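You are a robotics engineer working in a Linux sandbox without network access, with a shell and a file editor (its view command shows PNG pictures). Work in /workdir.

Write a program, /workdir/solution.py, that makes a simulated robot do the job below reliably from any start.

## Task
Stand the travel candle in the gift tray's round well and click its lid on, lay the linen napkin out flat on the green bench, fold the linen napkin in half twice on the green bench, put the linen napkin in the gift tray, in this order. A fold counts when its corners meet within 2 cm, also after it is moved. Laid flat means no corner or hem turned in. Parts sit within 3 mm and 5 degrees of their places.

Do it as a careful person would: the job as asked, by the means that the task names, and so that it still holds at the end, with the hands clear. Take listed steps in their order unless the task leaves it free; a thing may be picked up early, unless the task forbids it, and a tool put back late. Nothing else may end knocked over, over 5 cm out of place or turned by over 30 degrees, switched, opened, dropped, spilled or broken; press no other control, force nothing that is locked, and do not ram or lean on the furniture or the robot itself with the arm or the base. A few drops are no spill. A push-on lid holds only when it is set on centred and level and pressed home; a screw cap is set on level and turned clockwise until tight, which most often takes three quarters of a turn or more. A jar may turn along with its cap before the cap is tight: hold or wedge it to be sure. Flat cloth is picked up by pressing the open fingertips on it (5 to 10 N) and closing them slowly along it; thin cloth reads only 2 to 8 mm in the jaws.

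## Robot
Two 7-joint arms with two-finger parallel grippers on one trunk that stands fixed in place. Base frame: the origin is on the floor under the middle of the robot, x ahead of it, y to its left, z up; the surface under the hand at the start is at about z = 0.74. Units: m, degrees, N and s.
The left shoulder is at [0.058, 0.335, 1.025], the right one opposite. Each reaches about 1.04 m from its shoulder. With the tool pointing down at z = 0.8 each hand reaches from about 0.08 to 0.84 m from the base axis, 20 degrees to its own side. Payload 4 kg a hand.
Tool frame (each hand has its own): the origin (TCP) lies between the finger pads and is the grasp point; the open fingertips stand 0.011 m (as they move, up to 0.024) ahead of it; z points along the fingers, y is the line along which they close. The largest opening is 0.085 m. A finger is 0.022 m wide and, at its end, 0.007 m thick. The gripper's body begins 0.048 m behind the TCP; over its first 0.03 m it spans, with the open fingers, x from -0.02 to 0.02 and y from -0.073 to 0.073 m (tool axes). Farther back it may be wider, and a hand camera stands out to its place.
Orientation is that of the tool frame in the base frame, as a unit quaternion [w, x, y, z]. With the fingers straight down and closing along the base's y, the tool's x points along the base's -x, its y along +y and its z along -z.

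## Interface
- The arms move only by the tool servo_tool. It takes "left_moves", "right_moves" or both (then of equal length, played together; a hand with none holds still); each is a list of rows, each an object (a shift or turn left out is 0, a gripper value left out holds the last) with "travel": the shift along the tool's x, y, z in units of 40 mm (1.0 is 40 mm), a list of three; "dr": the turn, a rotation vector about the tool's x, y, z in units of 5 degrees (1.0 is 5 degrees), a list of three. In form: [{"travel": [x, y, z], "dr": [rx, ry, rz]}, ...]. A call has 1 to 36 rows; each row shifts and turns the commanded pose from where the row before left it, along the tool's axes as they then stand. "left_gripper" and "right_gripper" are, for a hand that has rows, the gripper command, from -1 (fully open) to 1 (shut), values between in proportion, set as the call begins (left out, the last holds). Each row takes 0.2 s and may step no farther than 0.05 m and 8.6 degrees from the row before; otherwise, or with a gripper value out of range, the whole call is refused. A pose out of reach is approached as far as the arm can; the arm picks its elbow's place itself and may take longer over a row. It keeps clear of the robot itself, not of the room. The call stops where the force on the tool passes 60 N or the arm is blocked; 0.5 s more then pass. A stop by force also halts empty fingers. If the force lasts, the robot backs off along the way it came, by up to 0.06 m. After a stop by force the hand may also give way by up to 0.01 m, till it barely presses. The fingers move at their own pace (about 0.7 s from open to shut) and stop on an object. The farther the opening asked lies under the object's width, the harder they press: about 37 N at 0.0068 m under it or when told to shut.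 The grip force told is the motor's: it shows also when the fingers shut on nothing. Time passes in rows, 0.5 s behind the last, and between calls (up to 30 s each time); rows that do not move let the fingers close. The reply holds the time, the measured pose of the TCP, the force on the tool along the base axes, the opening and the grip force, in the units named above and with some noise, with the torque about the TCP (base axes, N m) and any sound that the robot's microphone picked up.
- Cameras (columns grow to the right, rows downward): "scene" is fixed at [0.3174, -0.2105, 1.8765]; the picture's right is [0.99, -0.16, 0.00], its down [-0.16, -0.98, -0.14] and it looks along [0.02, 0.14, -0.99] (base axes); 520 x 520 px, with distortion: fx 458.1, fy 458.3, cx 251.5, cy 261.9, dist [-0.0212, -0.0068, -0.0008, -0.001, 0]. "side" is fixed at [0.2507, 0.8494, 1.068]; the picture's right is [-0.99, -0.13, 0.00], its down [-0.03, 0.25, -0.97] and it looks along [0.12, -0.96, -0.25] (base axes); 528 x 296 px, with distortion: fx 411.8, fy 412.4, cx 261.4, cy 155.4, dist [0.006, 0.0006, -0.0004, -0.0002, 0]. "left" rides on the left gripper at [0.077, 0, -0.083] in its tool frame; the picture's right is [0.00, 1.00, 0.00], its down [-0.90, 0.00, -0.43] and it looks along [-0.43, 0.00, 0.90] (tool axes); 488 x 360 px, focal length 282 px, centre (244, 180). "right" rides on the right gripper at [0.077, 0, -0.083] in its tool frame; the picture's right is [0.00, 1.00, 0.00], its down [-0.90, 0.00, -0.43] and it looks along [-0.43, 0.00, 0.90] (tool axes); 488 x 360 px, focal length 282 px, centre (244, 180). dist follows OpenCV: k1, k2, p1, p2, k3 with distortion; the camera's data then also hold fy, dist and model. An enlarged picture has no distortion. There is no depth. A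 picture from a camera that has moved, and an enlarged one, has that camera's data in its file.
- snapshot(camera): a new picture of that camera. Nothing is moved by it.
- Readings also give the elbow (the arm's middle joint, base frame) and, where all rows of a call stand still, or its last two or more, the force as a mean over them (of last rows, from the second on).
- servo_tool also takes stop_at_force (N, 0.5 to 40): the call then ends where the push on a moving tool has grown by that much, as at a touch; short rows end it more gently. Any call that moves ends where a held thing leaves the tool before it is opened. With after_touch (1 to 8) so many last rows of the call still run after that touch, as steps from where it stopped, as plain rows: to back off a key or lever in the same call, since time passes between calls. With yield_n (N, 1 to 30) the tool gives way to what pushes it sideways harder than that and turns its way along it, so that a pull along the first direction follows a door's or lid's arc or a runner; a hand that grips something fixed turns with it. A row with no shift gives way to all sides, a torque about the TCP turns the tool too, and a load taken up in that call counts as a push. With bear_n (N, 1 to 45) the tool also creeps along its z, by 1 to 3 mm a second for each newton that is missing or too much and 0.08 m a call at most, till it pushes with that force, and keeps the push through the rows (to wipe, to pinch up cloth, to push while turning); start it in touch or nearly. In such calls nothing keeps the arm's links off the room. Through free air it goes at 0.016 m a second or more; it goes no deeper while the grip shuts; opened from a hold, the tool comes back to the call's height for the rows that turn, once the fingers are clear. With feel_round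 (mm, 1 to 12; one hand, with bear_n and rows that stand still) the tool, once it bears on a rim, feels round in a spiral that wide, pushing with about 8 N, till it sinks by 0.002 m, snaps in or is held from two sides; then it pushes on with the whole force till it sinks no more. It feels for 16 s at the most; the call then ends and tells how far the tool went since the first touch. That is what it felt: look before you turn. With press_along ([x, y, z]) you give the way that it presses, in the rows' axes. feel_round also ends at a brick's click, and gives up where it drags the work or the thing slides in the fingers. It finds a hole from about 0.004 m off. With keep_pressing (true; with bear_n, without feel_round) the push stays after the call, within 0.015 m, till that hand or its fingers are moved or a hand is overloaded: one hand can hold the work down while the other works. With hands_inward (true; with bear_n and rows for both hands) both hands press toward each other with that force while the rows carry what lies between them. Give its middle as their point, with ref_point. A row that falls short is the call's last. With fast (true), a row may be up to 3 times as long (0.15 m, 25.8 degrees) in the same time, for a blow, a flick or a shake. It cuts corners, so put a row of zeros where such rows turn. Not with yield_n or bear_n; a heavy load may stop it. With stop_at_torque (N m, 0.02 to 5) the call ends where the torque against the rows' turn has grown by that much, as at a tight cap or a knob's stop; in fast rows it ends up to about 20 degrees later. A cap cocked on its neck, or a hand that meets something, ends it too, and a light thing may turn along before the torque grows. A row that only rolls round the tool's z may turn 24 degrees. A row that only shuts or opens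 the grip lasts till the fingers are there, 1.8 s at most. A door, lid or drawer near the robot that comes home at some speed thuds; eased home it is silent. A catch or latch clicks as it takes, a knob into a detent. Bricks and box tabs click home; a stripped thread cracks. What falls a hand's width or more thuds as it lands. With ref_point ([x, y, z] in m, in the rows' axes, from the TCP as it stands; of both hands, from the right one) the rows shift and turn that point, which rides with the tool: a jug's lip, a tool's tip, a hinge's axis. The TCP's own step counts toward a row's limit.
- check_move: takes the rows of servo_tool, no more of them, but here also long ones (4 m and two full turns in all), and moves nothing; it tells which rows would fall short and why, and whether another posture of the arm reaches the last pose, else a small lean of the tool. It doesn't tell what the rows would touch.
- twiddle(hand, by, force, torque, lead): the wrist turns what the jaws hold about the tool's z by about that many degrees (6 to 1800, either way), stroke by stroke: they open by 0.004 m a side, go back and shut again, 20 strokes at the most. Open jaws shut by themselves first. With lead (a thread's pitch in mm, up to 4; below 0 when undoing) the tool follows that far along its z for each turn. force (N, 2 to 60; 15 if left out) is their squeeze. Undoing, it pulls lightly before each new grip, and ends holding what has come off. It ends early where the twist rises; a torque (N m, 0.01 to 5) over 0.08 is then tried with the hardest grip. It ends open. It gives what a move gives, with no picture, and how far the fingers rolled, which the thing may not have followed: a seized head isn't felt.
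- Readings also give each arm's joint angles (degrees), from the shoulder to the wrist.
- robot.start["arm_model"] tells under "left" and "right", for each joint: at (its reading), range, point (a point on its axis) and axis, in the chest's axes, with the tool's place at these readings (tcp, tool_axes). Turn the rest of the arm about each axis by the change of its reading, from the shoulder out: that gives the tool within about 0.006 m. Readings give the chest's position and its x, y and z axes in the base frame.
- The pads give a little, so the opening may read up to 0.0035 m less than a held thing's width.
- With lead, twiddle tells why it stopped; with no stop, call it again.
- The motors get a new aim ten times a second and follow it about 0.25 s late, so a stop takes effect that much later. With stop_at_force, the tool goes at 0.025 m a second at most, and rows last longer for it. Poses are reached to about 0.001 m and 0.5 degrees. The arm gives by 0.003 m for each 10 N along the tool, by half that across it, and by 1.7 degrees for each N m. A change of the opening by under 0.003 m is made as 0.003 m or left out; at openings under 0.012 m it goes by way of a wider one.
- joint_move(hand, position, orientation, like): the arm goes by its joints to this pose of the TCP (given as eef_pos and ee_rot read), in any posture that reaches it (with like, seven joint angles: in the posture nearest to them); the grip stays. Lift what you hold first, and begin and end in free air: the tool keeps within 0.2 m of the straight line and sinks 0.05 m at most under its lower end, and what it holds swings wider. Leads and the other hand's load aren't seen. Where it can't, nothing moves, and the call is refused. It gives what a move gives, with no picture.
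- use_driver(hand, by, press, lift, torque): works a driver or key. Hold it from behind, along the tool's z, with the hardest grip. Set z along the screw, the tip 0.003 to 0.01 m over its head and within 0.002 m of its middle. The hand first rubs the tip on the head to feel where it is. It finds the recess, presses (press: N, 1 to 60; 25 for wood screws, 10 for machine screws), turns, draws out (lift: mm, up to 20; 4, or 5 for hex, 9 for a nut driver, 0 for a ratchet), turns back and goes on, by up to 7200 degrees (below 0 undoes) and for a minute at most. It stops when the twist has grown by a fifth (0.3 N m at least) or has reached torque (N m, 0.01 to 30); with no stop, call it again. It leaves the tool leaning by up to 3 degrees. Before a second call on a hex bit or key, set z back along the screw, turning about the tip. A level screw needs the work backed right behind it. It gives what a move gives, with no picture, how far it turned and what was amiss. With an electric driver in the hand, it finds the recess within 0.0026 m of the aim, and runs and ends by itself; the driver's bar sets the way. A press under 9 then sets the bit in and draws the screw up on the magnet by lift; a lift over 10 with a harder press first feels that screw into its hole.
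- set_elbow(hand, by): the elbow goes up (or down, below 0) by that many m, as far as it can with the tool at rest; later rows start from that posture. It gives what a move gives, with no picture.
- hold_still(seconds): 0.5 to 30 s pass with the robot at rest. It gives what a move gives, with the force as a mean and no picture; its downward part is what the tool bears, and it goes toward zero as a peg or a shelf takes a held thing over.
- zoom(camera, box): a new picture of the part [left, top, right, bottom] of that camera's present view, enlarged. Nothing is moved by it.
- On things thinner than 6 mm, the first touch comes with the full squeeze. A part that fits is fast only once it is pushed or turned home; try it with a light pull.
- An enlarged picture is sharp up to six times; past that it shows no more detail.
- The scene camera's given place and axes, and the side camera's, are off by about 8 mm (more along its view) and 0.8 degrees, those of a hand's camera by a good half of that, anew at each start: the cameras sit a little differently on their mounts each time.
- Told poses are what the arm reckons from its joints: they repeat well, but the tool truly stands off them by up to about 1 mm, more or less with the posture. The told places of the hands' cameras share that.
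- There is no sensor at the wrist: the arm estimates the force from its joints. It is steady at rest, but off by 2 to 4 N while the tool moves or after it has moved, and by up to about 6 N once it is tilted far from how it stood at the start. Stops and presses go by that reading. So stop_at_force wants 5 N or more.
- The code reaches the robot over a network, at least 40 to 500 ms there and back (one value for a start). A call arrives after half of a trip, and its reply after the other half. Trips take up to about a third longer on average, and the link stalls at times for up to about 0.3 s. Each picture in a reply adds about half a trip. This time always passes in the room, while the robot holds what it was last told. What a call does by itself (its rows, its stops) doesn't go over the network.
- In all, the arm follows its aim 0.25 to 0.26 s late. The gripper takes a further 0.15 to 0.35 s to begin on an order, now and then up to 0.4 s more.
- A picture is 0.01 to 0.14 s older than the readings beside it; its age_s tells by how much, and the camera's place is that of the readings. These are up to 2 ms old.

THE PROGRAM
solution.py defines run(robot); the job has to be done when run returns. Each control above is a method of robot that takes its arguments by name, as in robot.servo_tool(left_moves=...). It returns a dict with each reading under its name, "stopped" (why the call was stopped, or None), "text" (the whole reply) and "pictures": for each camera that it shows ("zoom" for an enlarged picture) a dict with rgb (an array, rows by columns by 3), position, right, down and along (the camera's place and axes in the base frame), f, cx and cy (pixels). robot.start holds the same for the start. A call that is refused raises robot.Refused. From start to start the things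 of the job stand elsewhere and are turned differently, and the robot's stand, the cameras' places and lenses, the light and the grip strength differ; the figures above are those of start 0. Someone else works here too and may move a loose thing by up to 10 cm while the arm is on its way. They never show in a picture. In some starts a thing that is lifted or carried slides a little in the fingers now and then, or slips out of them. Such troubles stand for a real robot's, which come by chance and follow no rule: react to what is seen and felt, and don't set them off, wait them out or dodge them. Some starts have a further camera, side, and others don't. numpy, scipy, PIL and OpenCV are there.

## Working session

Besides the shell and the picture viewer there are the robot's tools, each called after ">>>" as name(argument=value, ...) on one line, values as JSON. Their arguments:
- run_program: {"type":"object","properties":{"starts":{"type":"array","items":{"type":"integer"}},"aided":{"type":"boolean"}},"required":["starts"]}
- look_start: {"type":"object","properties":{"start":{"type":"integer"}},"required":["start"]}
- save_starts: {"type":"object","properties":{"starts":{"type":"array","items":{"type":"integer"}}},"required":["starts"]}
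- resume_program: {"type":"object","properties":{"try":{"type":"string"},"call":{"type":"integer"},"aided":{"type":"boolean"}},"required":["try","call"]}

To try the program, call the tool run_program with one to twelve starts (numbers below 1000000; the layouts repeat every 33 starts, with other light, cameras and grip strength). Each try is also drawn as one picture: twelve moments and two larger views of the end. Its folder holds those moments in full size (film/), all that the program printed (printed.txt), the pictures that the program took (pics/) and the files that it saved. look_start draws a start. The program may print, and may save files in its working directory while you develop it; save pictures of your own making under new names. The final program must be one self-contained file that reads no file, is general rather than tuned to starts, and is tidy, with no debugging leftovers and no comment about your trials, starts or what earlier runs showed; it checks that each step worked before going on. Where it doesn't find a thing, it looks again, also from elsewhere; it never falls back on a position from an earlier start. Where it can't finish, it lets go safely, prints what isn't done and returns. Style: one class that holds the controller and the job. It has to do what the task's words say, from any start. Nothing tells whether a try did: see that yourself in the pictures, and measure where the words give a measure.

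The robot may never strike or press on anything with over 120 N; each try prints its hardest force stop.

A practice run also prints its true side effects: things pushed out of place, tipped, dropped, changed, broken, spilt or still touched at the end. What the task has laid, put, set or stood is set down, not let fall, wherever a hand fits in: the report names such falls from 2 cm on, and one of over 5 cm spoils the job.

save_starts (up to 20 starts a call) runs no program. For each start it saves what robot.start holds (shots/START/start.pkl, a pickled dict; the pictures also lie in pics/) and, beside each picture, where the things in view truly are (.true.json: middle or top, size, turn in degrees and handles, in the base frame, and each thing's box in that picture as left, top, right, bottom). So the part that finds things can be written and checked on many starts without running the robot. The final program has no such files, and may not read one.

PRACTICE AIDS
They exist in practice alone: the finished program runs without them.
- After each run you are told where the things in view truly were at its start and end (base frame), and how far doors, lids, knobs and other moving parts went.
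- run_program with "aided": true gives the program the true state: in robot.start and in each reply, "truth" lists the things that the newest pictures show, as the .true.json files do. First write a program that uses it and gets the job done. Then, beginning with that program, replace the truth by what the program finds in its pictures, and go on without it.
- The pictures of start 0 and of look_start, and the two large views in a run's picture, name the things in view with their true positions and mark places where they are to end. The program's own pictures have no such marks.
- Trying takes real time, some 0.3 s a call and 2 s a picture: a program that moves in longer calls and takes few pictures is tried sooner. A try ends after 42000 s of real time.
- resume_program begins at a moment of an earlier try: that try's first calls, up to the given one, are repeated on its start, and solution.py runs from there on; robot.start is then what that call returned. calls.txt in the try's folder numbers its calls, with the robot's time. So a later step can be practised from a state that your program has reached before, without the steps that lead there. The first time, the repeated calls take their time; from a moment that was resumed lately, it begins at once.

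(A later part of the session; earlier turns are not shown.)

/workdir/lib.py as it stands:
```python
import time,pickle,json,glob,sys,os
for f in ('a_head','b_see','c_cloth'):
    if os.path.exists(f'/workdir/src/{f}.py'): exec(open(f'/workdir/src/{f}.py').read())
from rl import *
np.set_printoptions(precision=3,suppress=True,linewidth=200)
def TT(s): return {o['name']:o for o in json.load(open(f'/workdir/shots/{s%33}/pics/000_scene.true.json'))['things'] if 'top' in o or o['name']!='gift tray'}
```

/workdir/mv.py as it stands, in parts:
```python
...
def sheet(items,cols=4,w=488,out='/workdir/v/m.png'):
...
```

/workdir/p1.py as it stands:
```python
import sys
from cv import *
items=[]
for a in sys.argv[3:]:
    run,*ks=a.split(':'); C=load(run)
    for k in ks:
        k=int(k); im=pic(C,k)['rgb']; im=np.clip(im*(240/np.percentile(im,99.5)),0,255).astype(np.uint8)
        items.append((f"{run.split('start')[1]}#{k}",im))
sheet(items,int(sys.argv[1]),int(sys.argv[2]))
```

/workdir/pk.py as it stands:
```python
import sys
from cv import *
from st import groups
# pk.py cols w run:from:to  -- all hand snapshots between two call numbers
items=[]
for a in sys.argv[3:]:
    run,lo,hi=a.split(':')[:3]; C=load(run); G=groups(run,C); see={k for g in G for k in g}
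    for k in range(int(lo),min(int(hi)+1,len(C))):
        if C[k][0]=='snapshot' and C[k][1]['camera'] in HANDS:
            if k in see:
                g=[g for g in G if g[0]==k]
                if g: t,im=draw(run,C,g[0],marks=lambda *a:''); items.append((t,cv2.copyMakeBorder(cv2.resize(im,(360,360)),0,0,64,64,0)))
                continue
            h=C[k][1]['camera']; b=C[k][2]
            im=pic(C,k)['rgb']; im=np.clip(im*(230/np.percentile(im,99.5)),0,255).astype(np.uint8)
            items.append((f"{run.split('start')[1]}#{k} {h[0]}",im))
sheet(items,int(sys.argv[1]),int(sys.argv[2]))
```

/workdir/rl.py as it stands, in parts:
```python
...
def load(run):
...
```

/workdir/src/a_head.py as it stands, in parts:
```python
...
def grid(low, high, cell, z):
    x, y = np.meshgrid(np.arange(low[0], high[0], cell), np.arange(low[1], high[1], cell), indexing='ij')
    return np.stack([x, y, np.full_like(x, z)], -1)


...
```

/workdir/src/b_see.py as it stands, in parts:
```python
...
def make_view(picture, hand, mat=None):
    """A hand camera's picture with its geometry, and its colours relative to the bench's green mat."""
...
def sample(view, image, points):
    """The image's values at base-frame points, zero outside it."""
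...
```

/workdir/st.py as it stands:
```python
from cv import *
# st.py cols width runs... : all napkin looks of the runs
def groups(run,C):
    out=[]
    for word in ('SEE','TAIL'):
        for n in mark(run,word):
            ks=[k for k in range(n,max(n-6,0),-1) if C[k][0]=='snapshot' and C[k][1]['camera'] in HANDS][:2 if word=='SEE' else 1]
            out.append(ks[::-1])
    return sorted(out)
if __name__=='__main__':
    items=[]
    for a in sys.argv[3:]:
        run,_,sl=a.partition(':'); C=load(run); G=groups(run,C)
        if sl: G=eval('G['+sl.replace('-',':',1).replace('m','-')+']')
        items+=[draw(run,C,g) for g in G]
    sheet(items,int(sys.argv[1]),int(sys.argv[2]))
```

```bash
cd /workdir; python an31.py 026 hanging | grep -e hanging | cut -c1-120 | awk '{c[$1]++; if ($1==827||$1==837||c[$1]<=4) print}' | head -60; grep -n -A12 'MARK lifted' runs/026_start827/log.txt | head -16 | cut -c1-330
```

```text
825 337 hanging  len  125  151  121  120  y   -3    7  -26  -27  x  -13  -19  -16   -6
825 343 hanging  len  118  153  116  116  y  -28  -18  -39  -40  x  -13  -20  -14   -5
825 349 hanging  len  123  151  118  116  y  -29  -24  -48  -47  x  -11  -14  -17   -6
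825 355 hanging  len  118  154  124  123  y  -14    3  -23  -22  x  -15  -24  -14   -5
826 276 hanging  len  116  139  132  123  y  -26  -22  -28  -34  x  -15  -10    3    6
826 282 hanging  len  121  139  140  135  y  -14   -2    6    3  x   -3   -4   13   17
826 288 hanging  len  116  138  128  128  y  -12   -3  -12   -5  x  -15   -9    4   12
826 294 hanging  len  111  134  121  119  y  -23  -17  -22  -27  x  -21   -5   -8   -5
827 210 hanging  len   21   21   21   49  y   -4   -4  -10  -11  x  -74  -61  -42   -0
827 216 hanging  len   33   33   33   83  y  -36  -35  -41  -40  x  -49  -25  -15   22
827 222 hanging  len   29   29   32   32  y    7   -0  -14  -40  x  -64  -48  -48  -13
827 228 hanging  len   20   19   19  100  y  -27  -25  -30  -12  x  -25  -14  -10   -2
827 449 hanging  len   21   20   21   79  y   -7   74   15   39  x  -45   -8  -28   -1
827 455 hanging  len   31   31   31   31  y  -12   29   -0    6  x  -85  -15  -50  -12
827 461 hanging  len   30   32   24   90  y    6   41    5  -28  x  -23  -10  -25   29
827 467 hanging  len   19   22   17  103  y    7   54   13   21  x  -42  -16  -41    3
828 246 hanging  len  106  123  118   94  y  -30  -15  -27  -35  x  -34  -10  -16   -6
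828 252 hanging  len  112  124  122  109  y  -32  -18  -25  -19  x  -25  -11   -4    5
828 258 hanging  len  117  122  126  117  y  -27  -27  -22  -11  x  -22   -8   -6    5
828 264 hanging  len  108  116  120  113  y  -42  -44  -39  -34  x  -39  -27  -18   -4
830 191 hanging  len  114  123  125  122  y    8   -6  -17  -17  x  -40  -35   -4    8
830 197 hanging  len  119  128  129  130  y   -0   -6   -7   -1  x  -22  -15    1    1
830 203 hanging  len  123  133  133  133  y  -18  -11  -11   -8  x   -0    1    1    6
830 209 hanging  len  118  128  128  129  y  -30  -30  -30  -26  x  -16  -16  -12   -9
832 293 hanging  len  115  120  153  124  y  -36  -33  -15  -17  x  -25  -21    4    4
832 299 hanging  len  119  123  151  132  y  -21  -20   18    5  x  -10    3   -2    7
832 305 hanging  len  118  121  153  127  y  -23  -19   10   -4  x  -12  -10    6    6
832 311 hanging  len  113  118  149  122  y  -27  -21  -18  -15  x  -29  -17   -1   -2
837 244 hanging  len   31   31   57   86  y   -5  -23   -9  -53  x  -84  -12   10   12
837 250 hanging  len   -7   22  100  110  y   13  -15   17    1  x  -79   -7    2    6
837 256 hanging  len   20   21   98  109  y    7  -24  -36  -30  x  -90  -24   -1    2
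837 262 hanging  len   32   32   32   95  y  -15  -25  -18  -58  x  -94  -40  -24   10
838 243 hanging  len   30   21  117  111  y   18   -7  -32  -31  x  -61  -31   -9    4
838 249 hanging  len   24  124  123  118  y   10  -20  -20  -17  x  -65  -28  -26  -18
838 255 hanging  len  122  129  127  123  y  -21  -18  -16  -13  x  -24  -23  -19  -12
838 261 hanging  len   33   92  120  115  y    9  -30  -38  -40  x  -70  -21  -19  -11
846 230 hanging  len  119  125  132  128  y  -30  -21  -16  -22  x  -16  -10    4    6
846 236 hanging  len  111  119  122  120  y  -38  -28  -24  -30  x    9   16   27   32
846 242 hanging  len  112  120  126  126  y  -48  -40  -40  -40  x  -22  -17   -6   -3
846 248 hanging  len  114  124  128  127  y  -32  -21  -19  -19  x  -10   -5    5   10
851 255 hanging  len  112  120  123  113  y  -43  -48  -46  -46  x  -12  -10   -0    1
851 261 hanging  len  117  125  129  121  y  -23  -32  -28  -25  x   -7   -2    3    2
851 267 hanging  len  116  128  128  121  y  -27  -26  -26  -24  x  -13  -14  -10   -9
851 273 hanging  len  104  122  123  115  y  -38  -34  -35  -35  x  -36  -38  -27  -25
853 259 hanging  len  130  143  141  133  y  -22  -26  -26  -31  x  -23  -18   -1    0
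853 265 hanging  len  133  145  143  136  y  -12   -7   -7  -12  x   -4   -2   10   13
853 271 hanging  len  128  143  140  130  y   -5   -3   -9  -15  x  -22  -18    4   19
853 277 hanging  len  124  137  136  122  y    2   -5  -16  -37  x  -41  -43    3   30
243:    MARK lifted
244-#207 servo_tool {'left_moves': 6, 'right_moves': 6} real 13 t=421.1 | l [0.5292, 0.0192, 0.9565] F[1.9, -0.8, 0.6] w0.0027 g2.8 | r [0.3897, 0.0185, 0.9347] F[0.3, -0.5, 1.4] w0.0031 g27.5
245-#208 servo_tool {'left_moves': 17, 'right_moves': 17} real 35 t=425.1 | l [0.1618, 0.0343, 0.9595] F[4.2, -1.0, -0.9] w0.0017 g28.9 | r [0.1624, -0.1033, 0.9353] F[-2.8, -0.5, 0.7] w0.0031 g27.2
246-#209 servo_tool {'left_moves': 9, 'right_moves': 9} real 22 t=427.4 | l [0.1627, 0.0347, 0.8088] F[1.9, -0.3, 0.4] w0.0017 g28.5 | r [0.1623, -0.1044, 0.7858] F[-1.8, -0.3, 1.8] w0.0031 g27.7
247-#210 snapshot {'camera': 'right'} real 1 nap [[0.12, -0.114, 0.741], [0.162, -0.115, 0.713], [0.088, -0.108, 0.741], [0.101, -0.108, 0.741]] open 0.16 top 0.805
248-    MARK hanging
249-#211 servo_tool {'left_moves': 14, 'right_moves': 14} real 34 t=430.9 | l [0.4013, 0.0327, 0.7812] F[-0.1, -0.5, 0.9] w0.0017 g28.6 | r [0.377, -0.1031, 0.7817] F[-1.1, -0.6, 0.1] w0.0031 g27.8
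250-#212 snapshot {'camera': 'right'} real 1 nap [[0.305, -0.116, 0.741], [0.312, -0.115, 0.741], [0.273, -0.137, 0.741], [0.277, -0.135, 0.741]] open 0.22 top 0.802
251-    MARK pass0B
252-#213 servo_tool {'left_moves': 9, 'right_moves': 9} real 27 t=433.5 | l [0.3038, 0.0386, 0.9473] F[1.6, -1.7, -1.8] w0.0017 g29.1 | r [0.279, -0.099, 0.9459] F[0.8, -0.1, 1.2] w0.0031 g27.2
253-#214 servo_tool {'left_moves': 6, 'right_moves': 6} real 18 t=435.2 | l [0.1739, 0.0374, 0.949] F[4.1, -0.7, 1.0] w0.0017 g28.7 | r [0.1518, -0.0988, 0.9473] F[-1.2, -0.1, 1.5] w0.0031 g27.4
254-#215 servo_tool {'left_moves': 9, 'right_moves': 9} real 27 t=437.6 | l [0.1753, 0.0379, 0.7988] F[2.3, -0.1, 1.4] w0.0017 g28.6 | r [0.1509, -0.0991, 0.7978] F[-1.5, -2.1, 0.8] w0.0031 g27.8
255-#216 snapshot {'camera': 'right'} real 1 nap [[0.136, -0.14, 0.741], [0.173, -0.139, 0.691], [0.102, -0.135, 0.741], [0.126, -0.134, 0.741]] open 0.18 top 0.814
--
550:    MARK lifted
551-#446 servo_tool {'left_moves': 7, 'right_moves': 7} real 14 t=946.1 | l [0.5346, 0.0207, 0.9592] F[-1.4, -0.1, -3.0] w0.0024 g28.2 | r [0.3887, 0.0204, 0.933] F[2.2, -1.5, 1.3] w0.0031 g20.3
```

```bash
cd /workdir; python p1.py 6 325 026_start825:326:333:523:530 026_start826:265:272 026_start828:235:242:410:417 026_start832:282:289 026_start838:232:239 026_start841:288 026_start851:244 026_start853:248:255 026_start827:209:212:215:218:448:451
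```

```text
Traceback (most recent call last):
  File "/workdir/p1.py", line 7, in <module>
    k=int(k); im=pic(C,k)['rgb']; im=np.clip(im*(240/np.percentile(im,99.5)),0,255).astype(np.uint8)
                 ~~~^^^^^
  File "/workdir/mv.py", line 20, in pic
    def pic(C,k): return list(C[k][2]['pictures'].values())[0]
                         ~~~~~~~~~~~~~~~~~~~~~~~~~~~~~~~~~~^^^
IndexError: list index out of range
```

View /workdir/v/m.png

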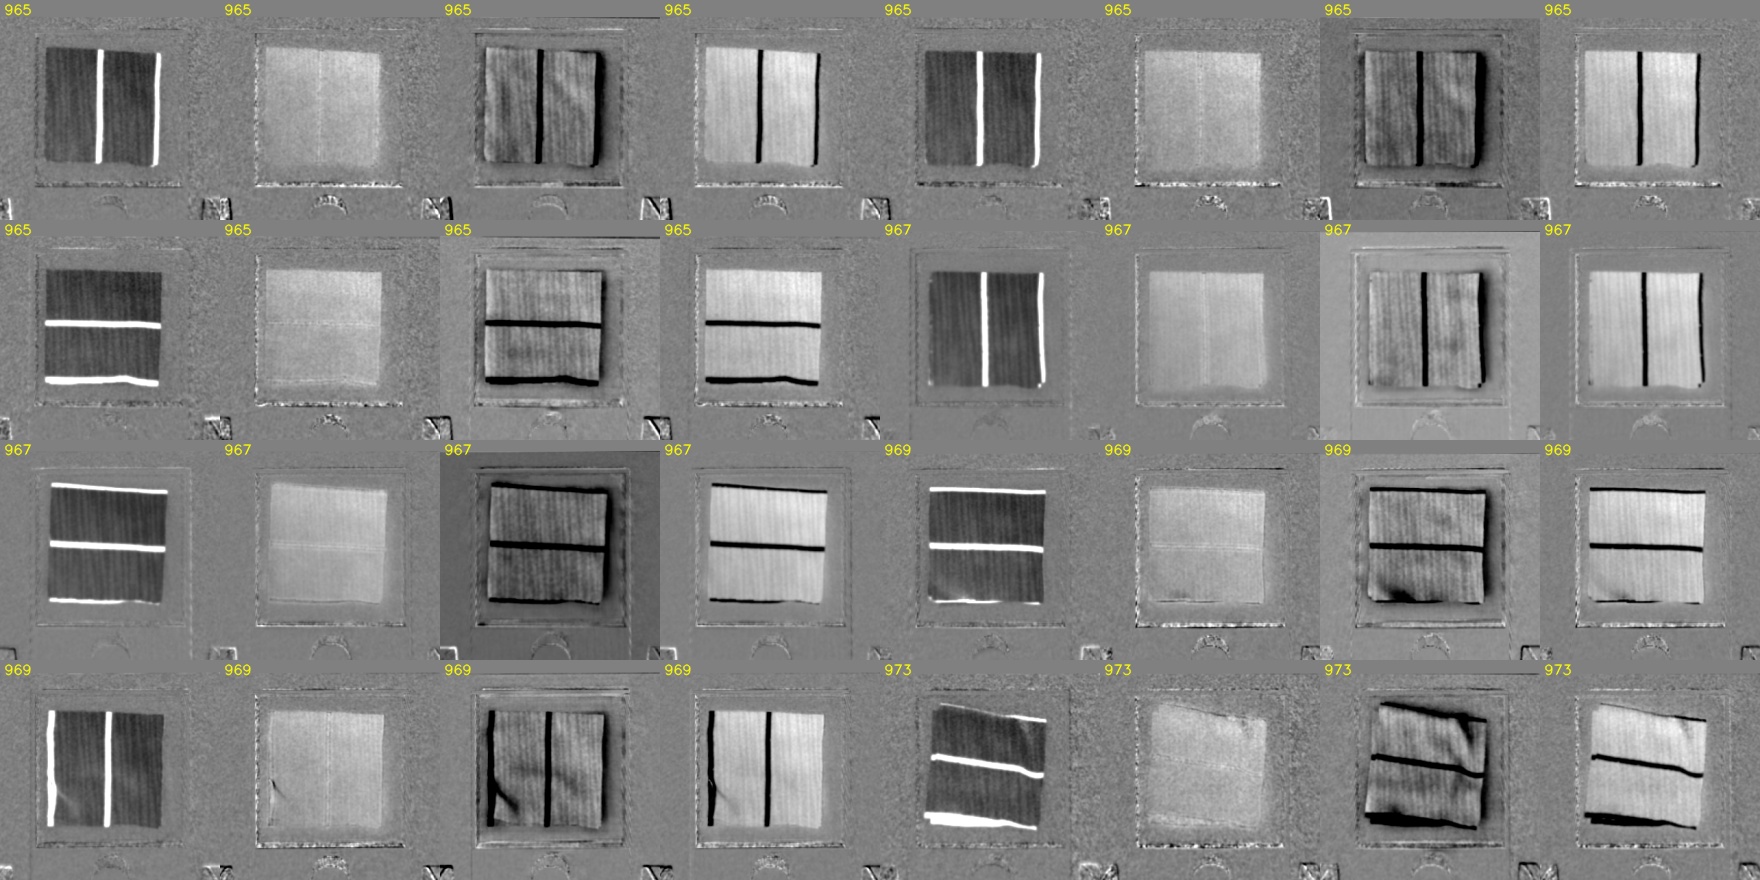

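```bash
cd /workdir; python p1.py 4 488 026_start827:210:216:222:449 026_start837:244:250 026_start838:243:255 026_start825:337 026_start830:191 026_start851:255 026_start826:276; ls runs/026_start827/film
```

```text
00_0s.png
01_51s.png
02_92s.png
03_119s.png
04_174s.png
05_248s.png
06_345s.png
07_480s.png
08_668s.png
09_785s.png
10_923s.png
11_1070s.png
```

View /workdir/v/m.png

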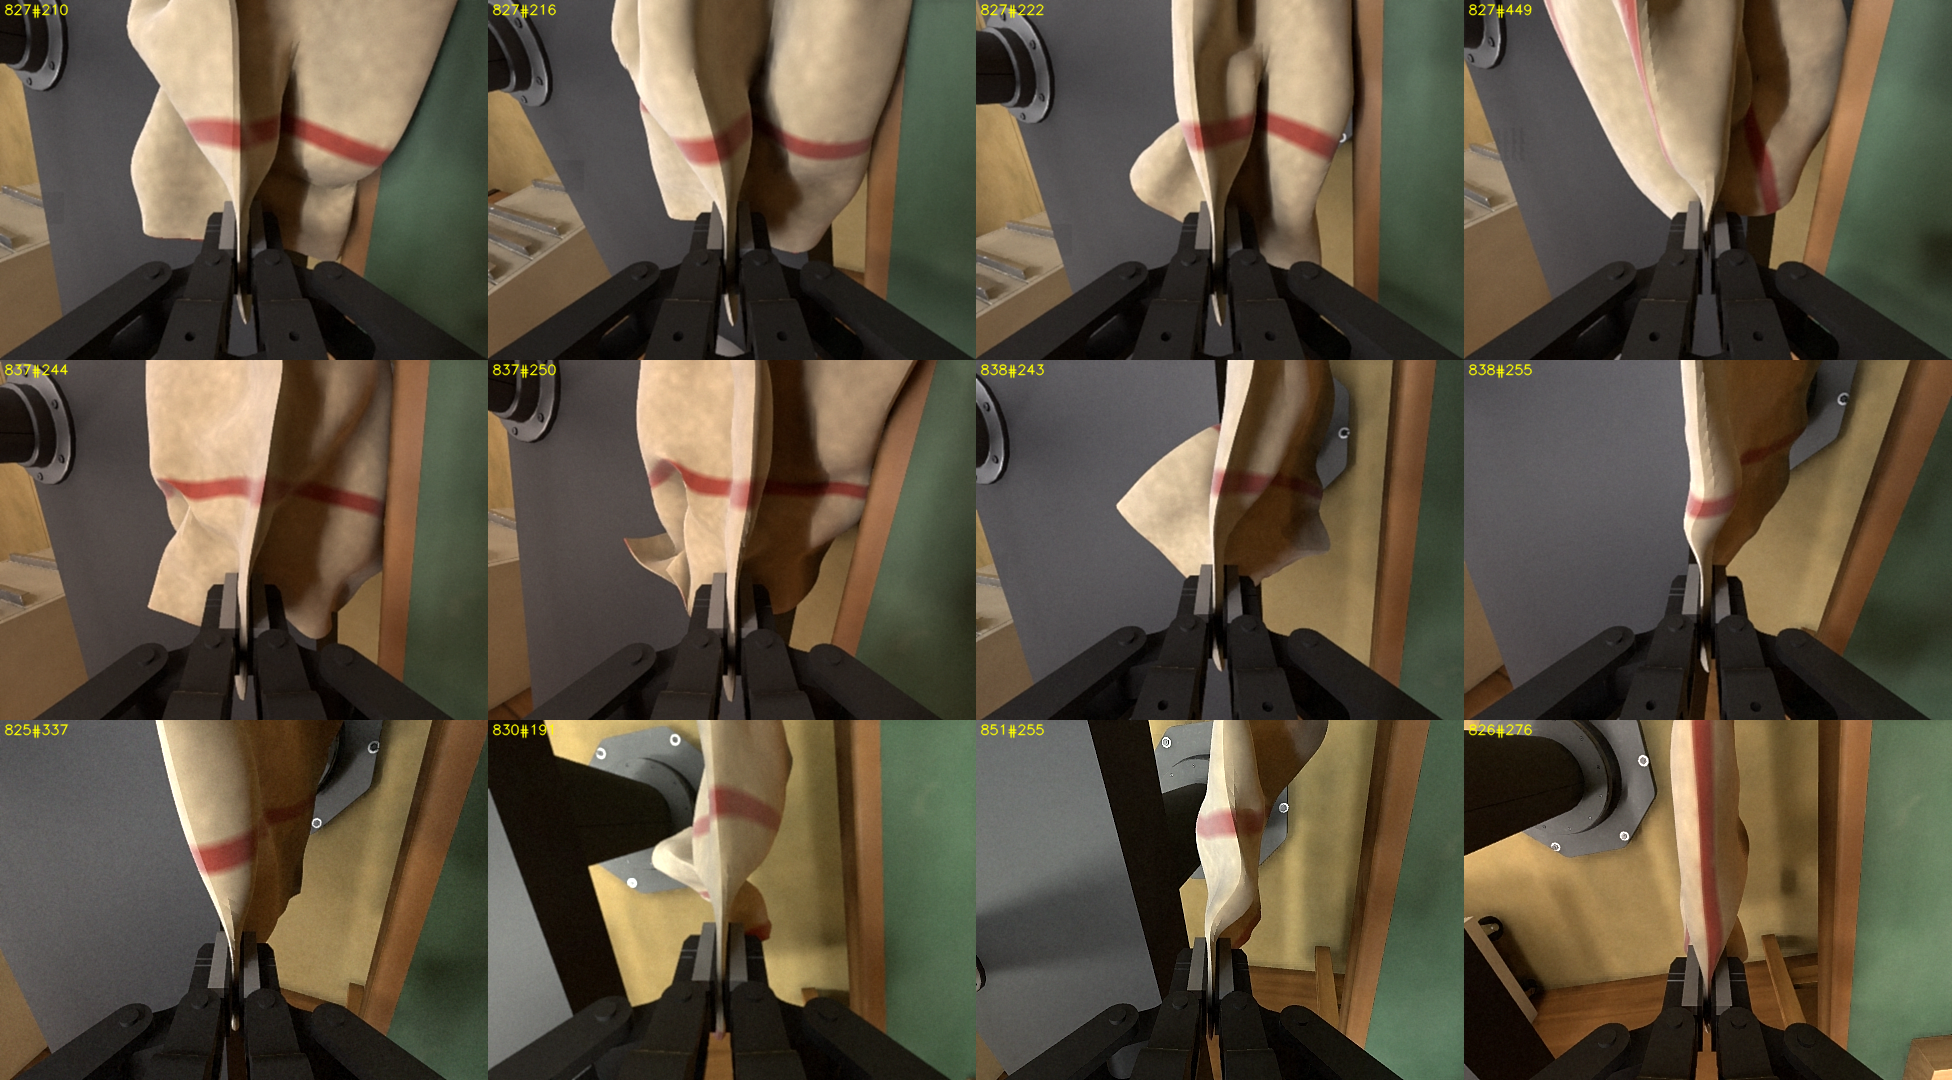

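```bash
cd /workdir; python p1.py 6 325 026_start825:326:333:523:530 026_start826:265:272 026_start828:235:242:410:417 026_start832:282:289 026_start838:232:239 026_start841:288 026_start851:244 026_start853:248:255 026_start827:199:206:436:445 026_start830:180:469
```

```text
(no output)
```

View /workdir/v/m.png

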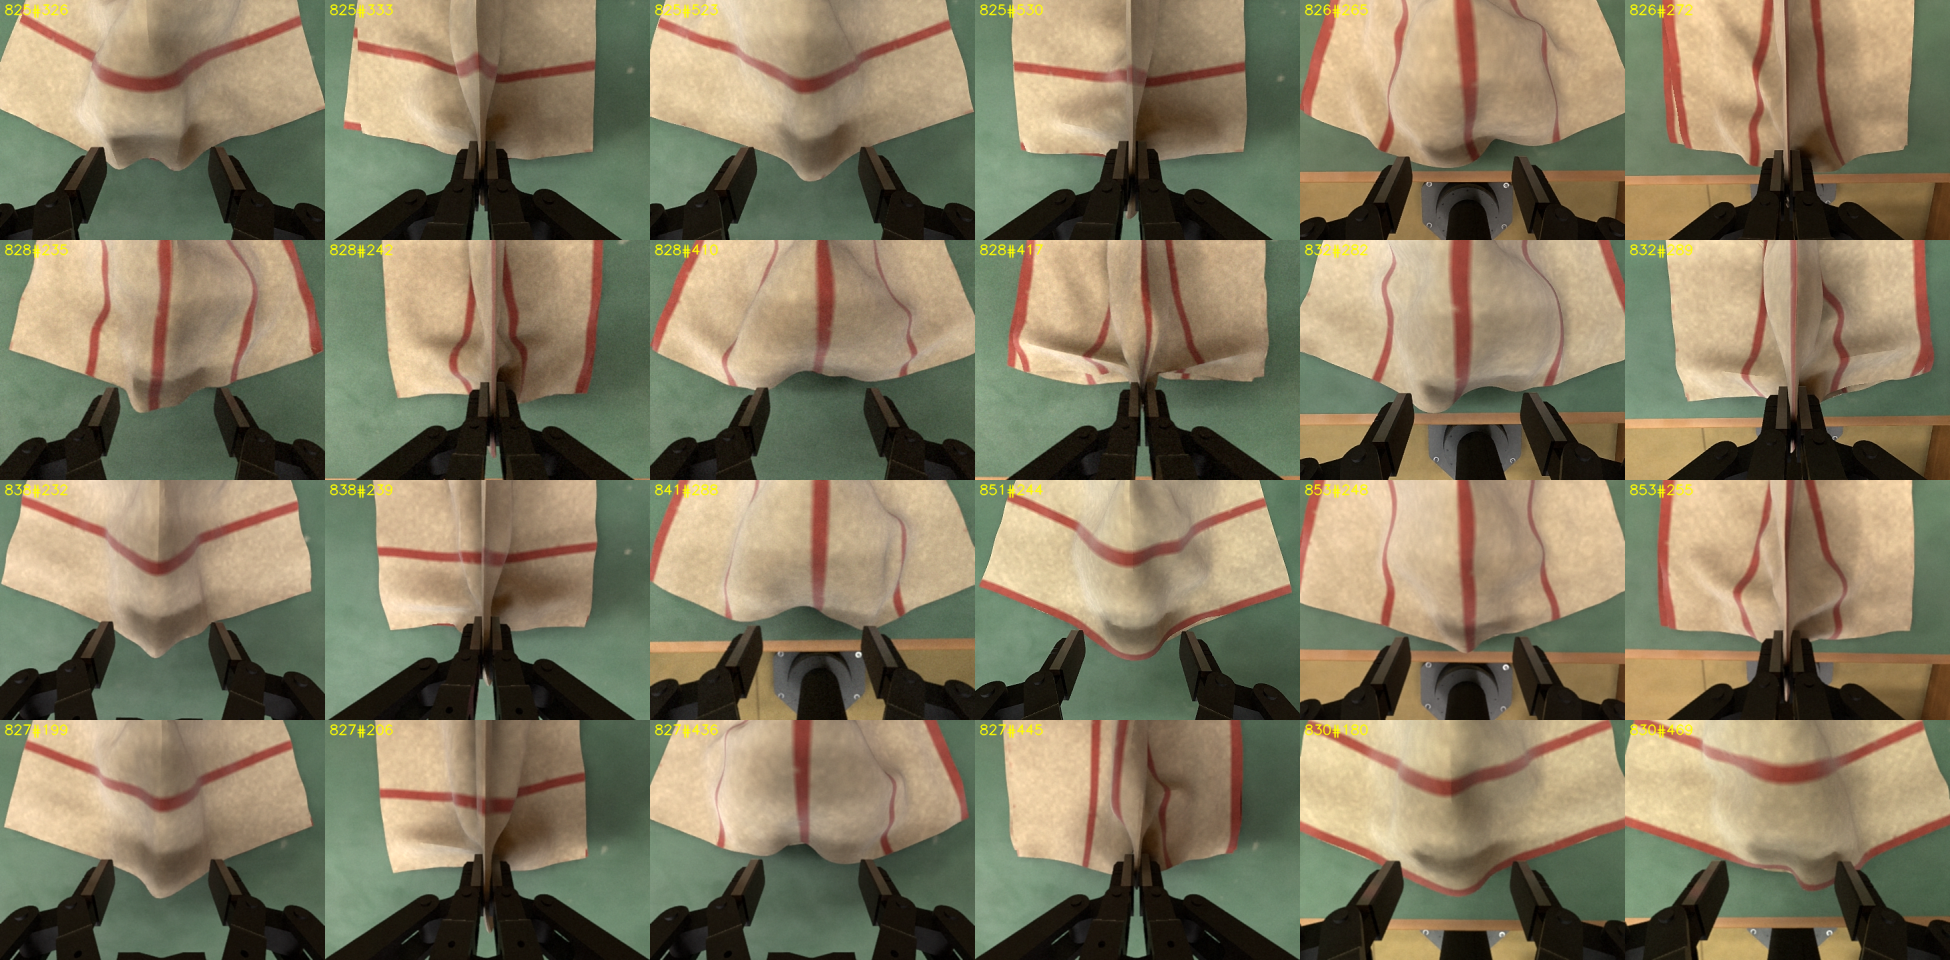

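```bash
cd /workdir; for f in runs/026_*; do awk -v f=${f: -3} '/^    FOLD2/{s=1; printf "%s F2: ",f} s&&/^    W [0-9]/{printf "%s | ", $2} s&&/^    MARK pinched/{q=1} q&&/\| l /{match($0,/\| l [^|]* w[0-9.]+ g[0-9.]+/); x=substr($0,RSTART,RLENGTH); sub(/.* w/,"",x); split(x,a," g"); printf "%.1f/%.0f ",a[1]*1000,a[2]} /^    MARK pass1/{q=0} s&&/^    STATE/{print ""; s=0;q=0}' $f/log.txt; done; python an33.py 026 | cut -c1-90
```

```text
825 F2: 2.6/17 | 2.6/16 3.3/22 | 2.6/17 2.6/16 2.6/17 2.6/17 2.6/17 2.6/17 2.6/17 2.6/16 2.6/16 
825 F2: 2.6/14 | 2.6/14 4.0/19 | 3.3/14 3.3/14 2.6/14 2.6/14 3.3/14 2.6/14 2.6/14 2.6/14 2.6/14 
826 F2: 2.3/34 | 2.3/35 2.9/28 | 2.3/34 2.3/34 2.3/34 2.3/34 2.3/34 2.3/34 2.3/34 2.3/34 2.3/35 
827 F2: 4.4/8 | 4.4/6 3.1/28 | 3.1/3 2.7/3 1.7/29 1.7/28 1.7/29 1.7/29 1.7/29 1.7/29 1.7/29 
827 F2: 2.4/28 | 2.4/28 3.1/22 | 2.4/28 2.4/28 2.4/28 2.4/28 2.4/28 2.4/28 2.4/28 2.4/28 2.4/28 
828 F2: 2.4/27 | 2.4/28 3.2/28 | 2.4/28 2.4/28 2.4/28 2.4/28 2.4/28 2.4/28 2.4/27 2.4/28 2.4/28 
828 F2: 2.4/28 | 2.4/28 2.4/23 | 2.4/28 2.4/28 2.4/28 2.4/28 2.4/28 2.4/28 2.4/28 2.4/28 2.4/28 
830 F2: 4.4/8 | 4.0/6 2.7/39 | 3.2/4 3.2/4 2.0/39 2.0/39 2.0/39 2.0/38 2.0/39 2.0/39 2.0/39 
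830 F2: 3.2/14 | 2.7/14 4.4/9 | 3.2/14 2.7/14 2.7/14 2.7/13 2.7/14 2.7/14 2.7/13 2.7/13 2.7/14 
832 F2: 2.4/30 | 2.4/31 3.2/28 | 2.4/31 2.4/31 2.4/30 2.4/31 2.4/31 2.4/31 2.4/31 2.4/30 2.4/31 
837 F2: 2.3/38 | 2.3/38 2.9/38 | 2.3/38 2.3/38 2.3/38 2.3/38 2.3/38 2.3/38 2.3/38 2.3/38 2.3/38 
838 F2: 2.6/26 | 2.3/26 3.6/19 | 2.3/26 2.3/25 2.3/26 2.3/26 2.3/26 2.3/26 2.3/26 2.3/26 2.3/27 
841 F2: 2.5/31 | 2.5/32 2.0/23 | 2.5/31 2.5/31 2.5/31 2.5/31 2.5/31 2.5/31 45.9/0 45.9/0 45.9/0 85.1/0 
846 F2: 2.9/19 | 2.9/18 3.6/21 | 2.9/19 2.9/18 2.9/18 2.9/19 2.9/18 2.9/18 2.9/18 2.9/19 2.9/19 
851 F2: 2.8/11 | 2.8/11 3.1/27 | 2.8/10 2.8/10 2.8/10 2.8/10 2.8/10 2.8/10 2.8/10 2.8/10 2.8/10 
853 F2: 7.3/8 | 4.8/2 3.3/22 | 2.0/21 2.0/22 1.5/22 1.5/22 1.5/22 1.5/22 1.5/22 1.5/22 1.5/22 
825 x0.57 y0.02 W 2.6/17   | lean  -12   -0 edges  138/ 5.8  159/ 1.3 y -0 F[-1  2  8] | l
825 x0.58 y0.02 W 2.6/14   | lean  -12   -0 edges  142/ 5.5  164/ 1.1 y -1 F[0 1 8] | lean
826 x0.64 y0.02 W 2.3/34   | lean   -8   -0 edges  136/ 4.2  158/ 1.1 y  2 F[-3  1  8] | l
827 x0.58 y0.02 W 4.4/8    | lean  -12   -0 edges  138/ 5.7  159/ 1.2 y -1 F[1 1 7] | lean
827 x0.57 y0.02 W 2.4/28   | lean  -12    0 edges  136/ 5.6  158/ 1.0 y -2 F[-2  0  8] | l
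828 x0.57 y0.02 W 2.4/27   | lean  -12   -0 edges  137/ 5.5  159/ 1.0 y -4 F[ 3 -1  8] | l
828 x0.58 y0.02 W 2.4/28   | lean  -12    0 edges  139/ 5.1  161/ 0.7 y  1 F[ 0 -2  8] | l
830 x0.57 y0.02 W 4.4/8    | lean  -11   -0 edges  137/ 5.8  158/ 1.4 y -1 F[-2  0  8] | l
830 x0.57 y0.02 W 3.2/14   | lean  -12    0 edges  138/ 6.1  159/ 1.6 y -1 F[-1  1  9] | l
832 x0.59 y0.05 W 2.4/30   | lean  -12    0 edges  136/ 6.1  157/ 1.6 y -2 F[1 0 8] | lean
837 x0.57 y0.02 W 2.3/38   | lean  -11   -0 edges  137/ 5.4  158/ 1.1 y  2 F[2 1 7] | lean
838 x0.57 y0.02 W 2.6/26   | lean  -11    0 edges  138/ 5.5  160/ 1.2 y -2 F[2 4 8] | lean
841 x0.59 y0.02 W 2.5/31   | lean  -12   -0 edges  134/ 5.6  155/ 1.1 y  0 F[-1 -1  8] | l
846 x0.58 y0.02 W 2.9/19   | lean  -12   -0 edges  141/ 5.0  163/ 0.5 y  1 F[-3  0  9] | l
851 x0.57 y0.15 W 2.8/11   | lean  -12    0 edges  135/ 5.7  156/ 1.3 y  0 F[1 0 8] | lean
853 x0.64 y0.02 W 7.3/8    | lean   -9    0 edges  136/ 4.4  158/ 1.1 y  2 F[0 0 8] | lean
```

```bash
cd /workdir; python - <<'E'
from cv import *
items=[]
for r in ('026_start827','026_start837','026_start838','026_start826'):
    C=load(r); P=C[0][2]['pictures']; p=P['scene']; im=p['rgb'] if p['rgb'].ndim==3 else cv2.imdecode(p['rgb'],1)
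    v=make_view(dict(p,rgb=im),'left',np.zeros(3))
    pts=grid((-0.25,-0.75),(0.55,0.75),0.002,0.74); t=np.clip(sample(v,im,pts),0,255).astype(np.uint8)[::-1,::-1].copy()
    for x in (0,0.16): cv2.line(t,(0,int((0.55-x)/0.002)),(20,int((0.55-x)/0.002)),(255,0,0),2)
    for y in np.arange(-0.6,0.61,0.1): cv2.line(t,(int((0.75-y)/0.002),390),(int((0.75-y)/0.002),400),(255,0,0),2)
    items.append((r,t))
sheet(items,2,750)
E
```

```text
(no output)
```

View /workdir/v/m.png

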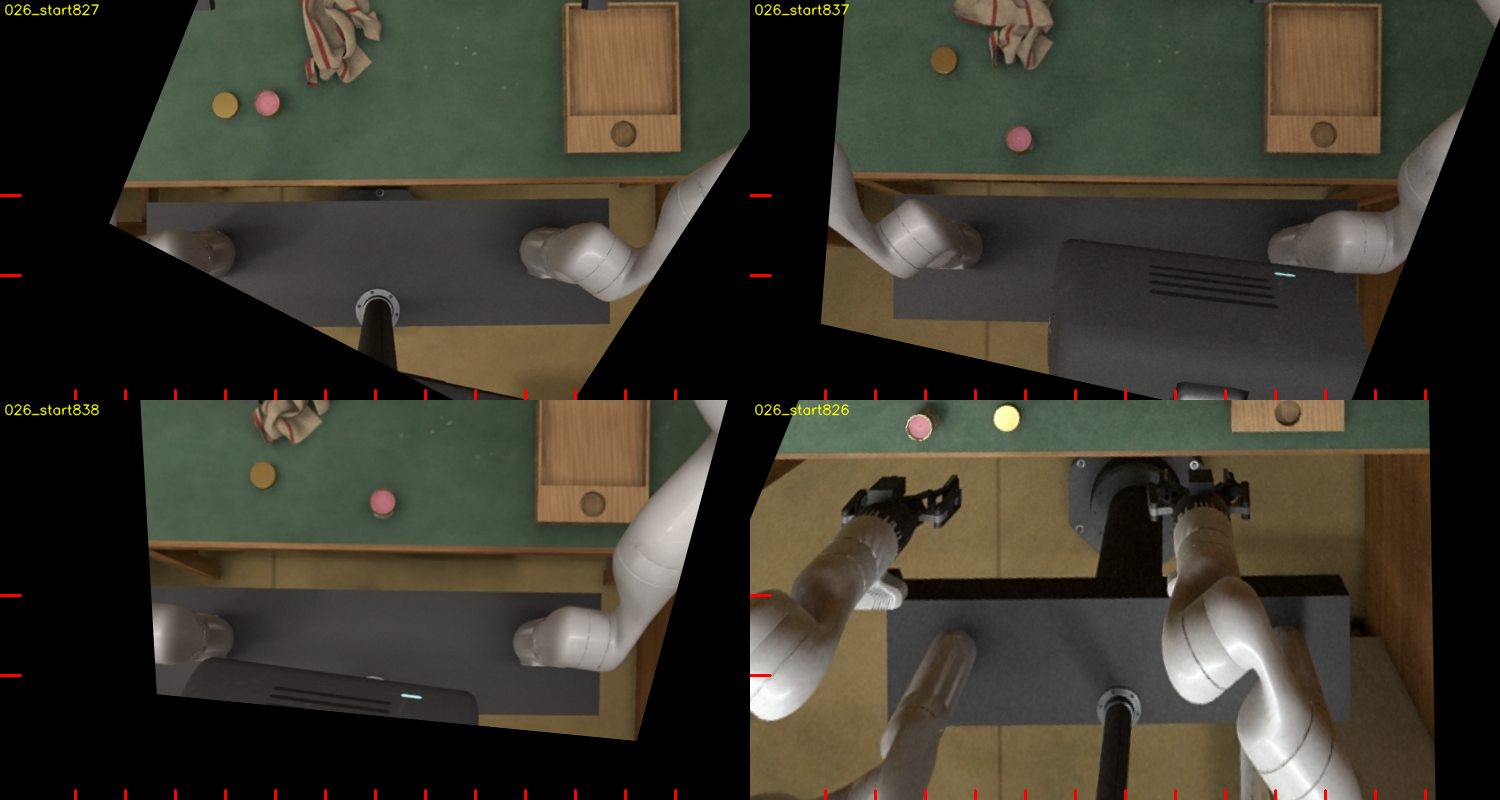

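```bash
cd /workdir; cat > an38.py <<'E'
import re,glob,ast,sys,numpy as np
for f in sorted(glob.glob(f'runs/{sys.argv[1]}*/log.txt')):
    c=None;P={}
    for l in open(f):
        m=re.search(r'nap (\[\[.*\]\]) open ([\d.]+)',l)
        if m: c=np.array(ast.literal_eval(m[1]))
        if l.startswith('#'):
            n=int(l.split()[0][1:])
            for h,p in re.findall(r'\| ([lr]) (\[.*?\])',l): P[h]=np.array(ast.literal_eval(p))
        if l.startswith('    FLAT'):
            near, far = np.argsort(c[:, 0])[:2], np.argsort(c[:, 0])[2:]
            near, far = near[np.argsort(-c[near, 1])], far[np.argsort(-c[far, 1])]
            order=[near[0], far[0], far[1], near[1]]
        if l.startswith('    MARK') and re.match(sys.argv[2],l.split()[1]):
            d=(c[order]-P['r'])*1e3
            print(f[14:17],n,l.split()[1].ljust(7),'x',*('%4.0f'%v for v in d[:,0]),' y',*('%4.0f'%v for v in d[:,1]),' dist %.0f'%(np.linalg.norm(P['l']-P['r'])*1e3))
E
python an38.py 026 'pass.[A]'; python an38.py 026 tent; python pk.py 6 320 026_start830:343:358 026_start830:395:408 026_start837:448:466 026_start851:380:398
```

```text
825 345 pass1A  x -121 -148 -111 -111  y  -16   -5  -26  -25  dist 134
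825 554 pass3A  x -105 -117 -110 -113  y  -24  -29  -24  -22  dist 132
826 296 pass3A  x -105 -124 -109 -104  y  -22  -17  -17  -20  dist 137
827 224 pass2A  x -102  -89  -77  -38  y  -39  -17  -40  -51  dist 139
827 457 pass1A  x -128 -135 -100  -83  y  -10   26   19  -13  dist 141
828 248 pass0A  x -107 -110 -109  -94  y  -35  -32  -24  -23  dist 130
828 435 pass2A  x -123 -171 -164 -103  y    0  140   55  -21  dist 140
830 193 pass0A  x  -96  -97  -93  -98  y  -31  -31  -26  -16  dist 139
830 494 pass2A  x -115 -116 -117 -116  y  -26  -27  -21  -16  dist 140
832 313 pass3A  x -108 -107 -129 -110  y  -33  -30   -6  -13  dist 133
837 246 pass0A  x -103 -105 -111  -98  y  -33  -34  -22  -32  dist 127
838 245 pass0A  x -116 -118 -117 -109  y  -26  -25  -15  -15  dist 131
846 238 pass1A  x -106 -109 -112 -114  y  -33  -27  -19  -21  dist 131
851 275 pass3A  x -108 -110 -113  -99  y  -29  -32  -27  -32  dist 134
853 279 pass3A  x -124 -133 -129  -99  y   -7   -7  -13  -32  dist 146
825 326 tent    x   39   40   33   36  y  150  156 -143 -149  dist 131
825 523 tent    x   32   35   34   34  y  151  157 -147 -148  dist 132
826 265 tent    x   38   41   44   42  y  145  149 -158 -158  dist 129
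827 199 tent    x   35   35   34   34  y  151  146 -146 -144  dist 129
827 436 tent    x   46   46   47   43  y  159  159 -149 -150  dist 131
828 235 tent    x   37   38   35   36  y  147  147 -153 -144  dist 131
828 410 tent    x   36   40   36   35  y  156  159 -159 -157  dist 131
830 180 tent    x   32   37   35   34  y  151  153 -149 -152  dist 128
830 469 tent    x   38   40   38   35  y  151  151 -150 -148  dist 129
832 282 tent    x   40   38   38   38  y  148  149 -153 -148  dist 129
837 233 tent    x   33   37   36   37  y  146  150 -143 -145  dist 130
838 232 tent    x   38   38   35   30  y  152  149 -141 -142  dist 131
841 288 tent    x   48   47   46   41  y  152  149 -156 -154  dist 134
846 219 tent    x   32   38   36   37  y  149  148 -147 -155  dist 132
851 244 tent    x   42   44   38   37  y  146  145 -150 -150  dist 129
853 248 tent    x   31   35   45   45  y  154  160 -152 -158  dist 130
```

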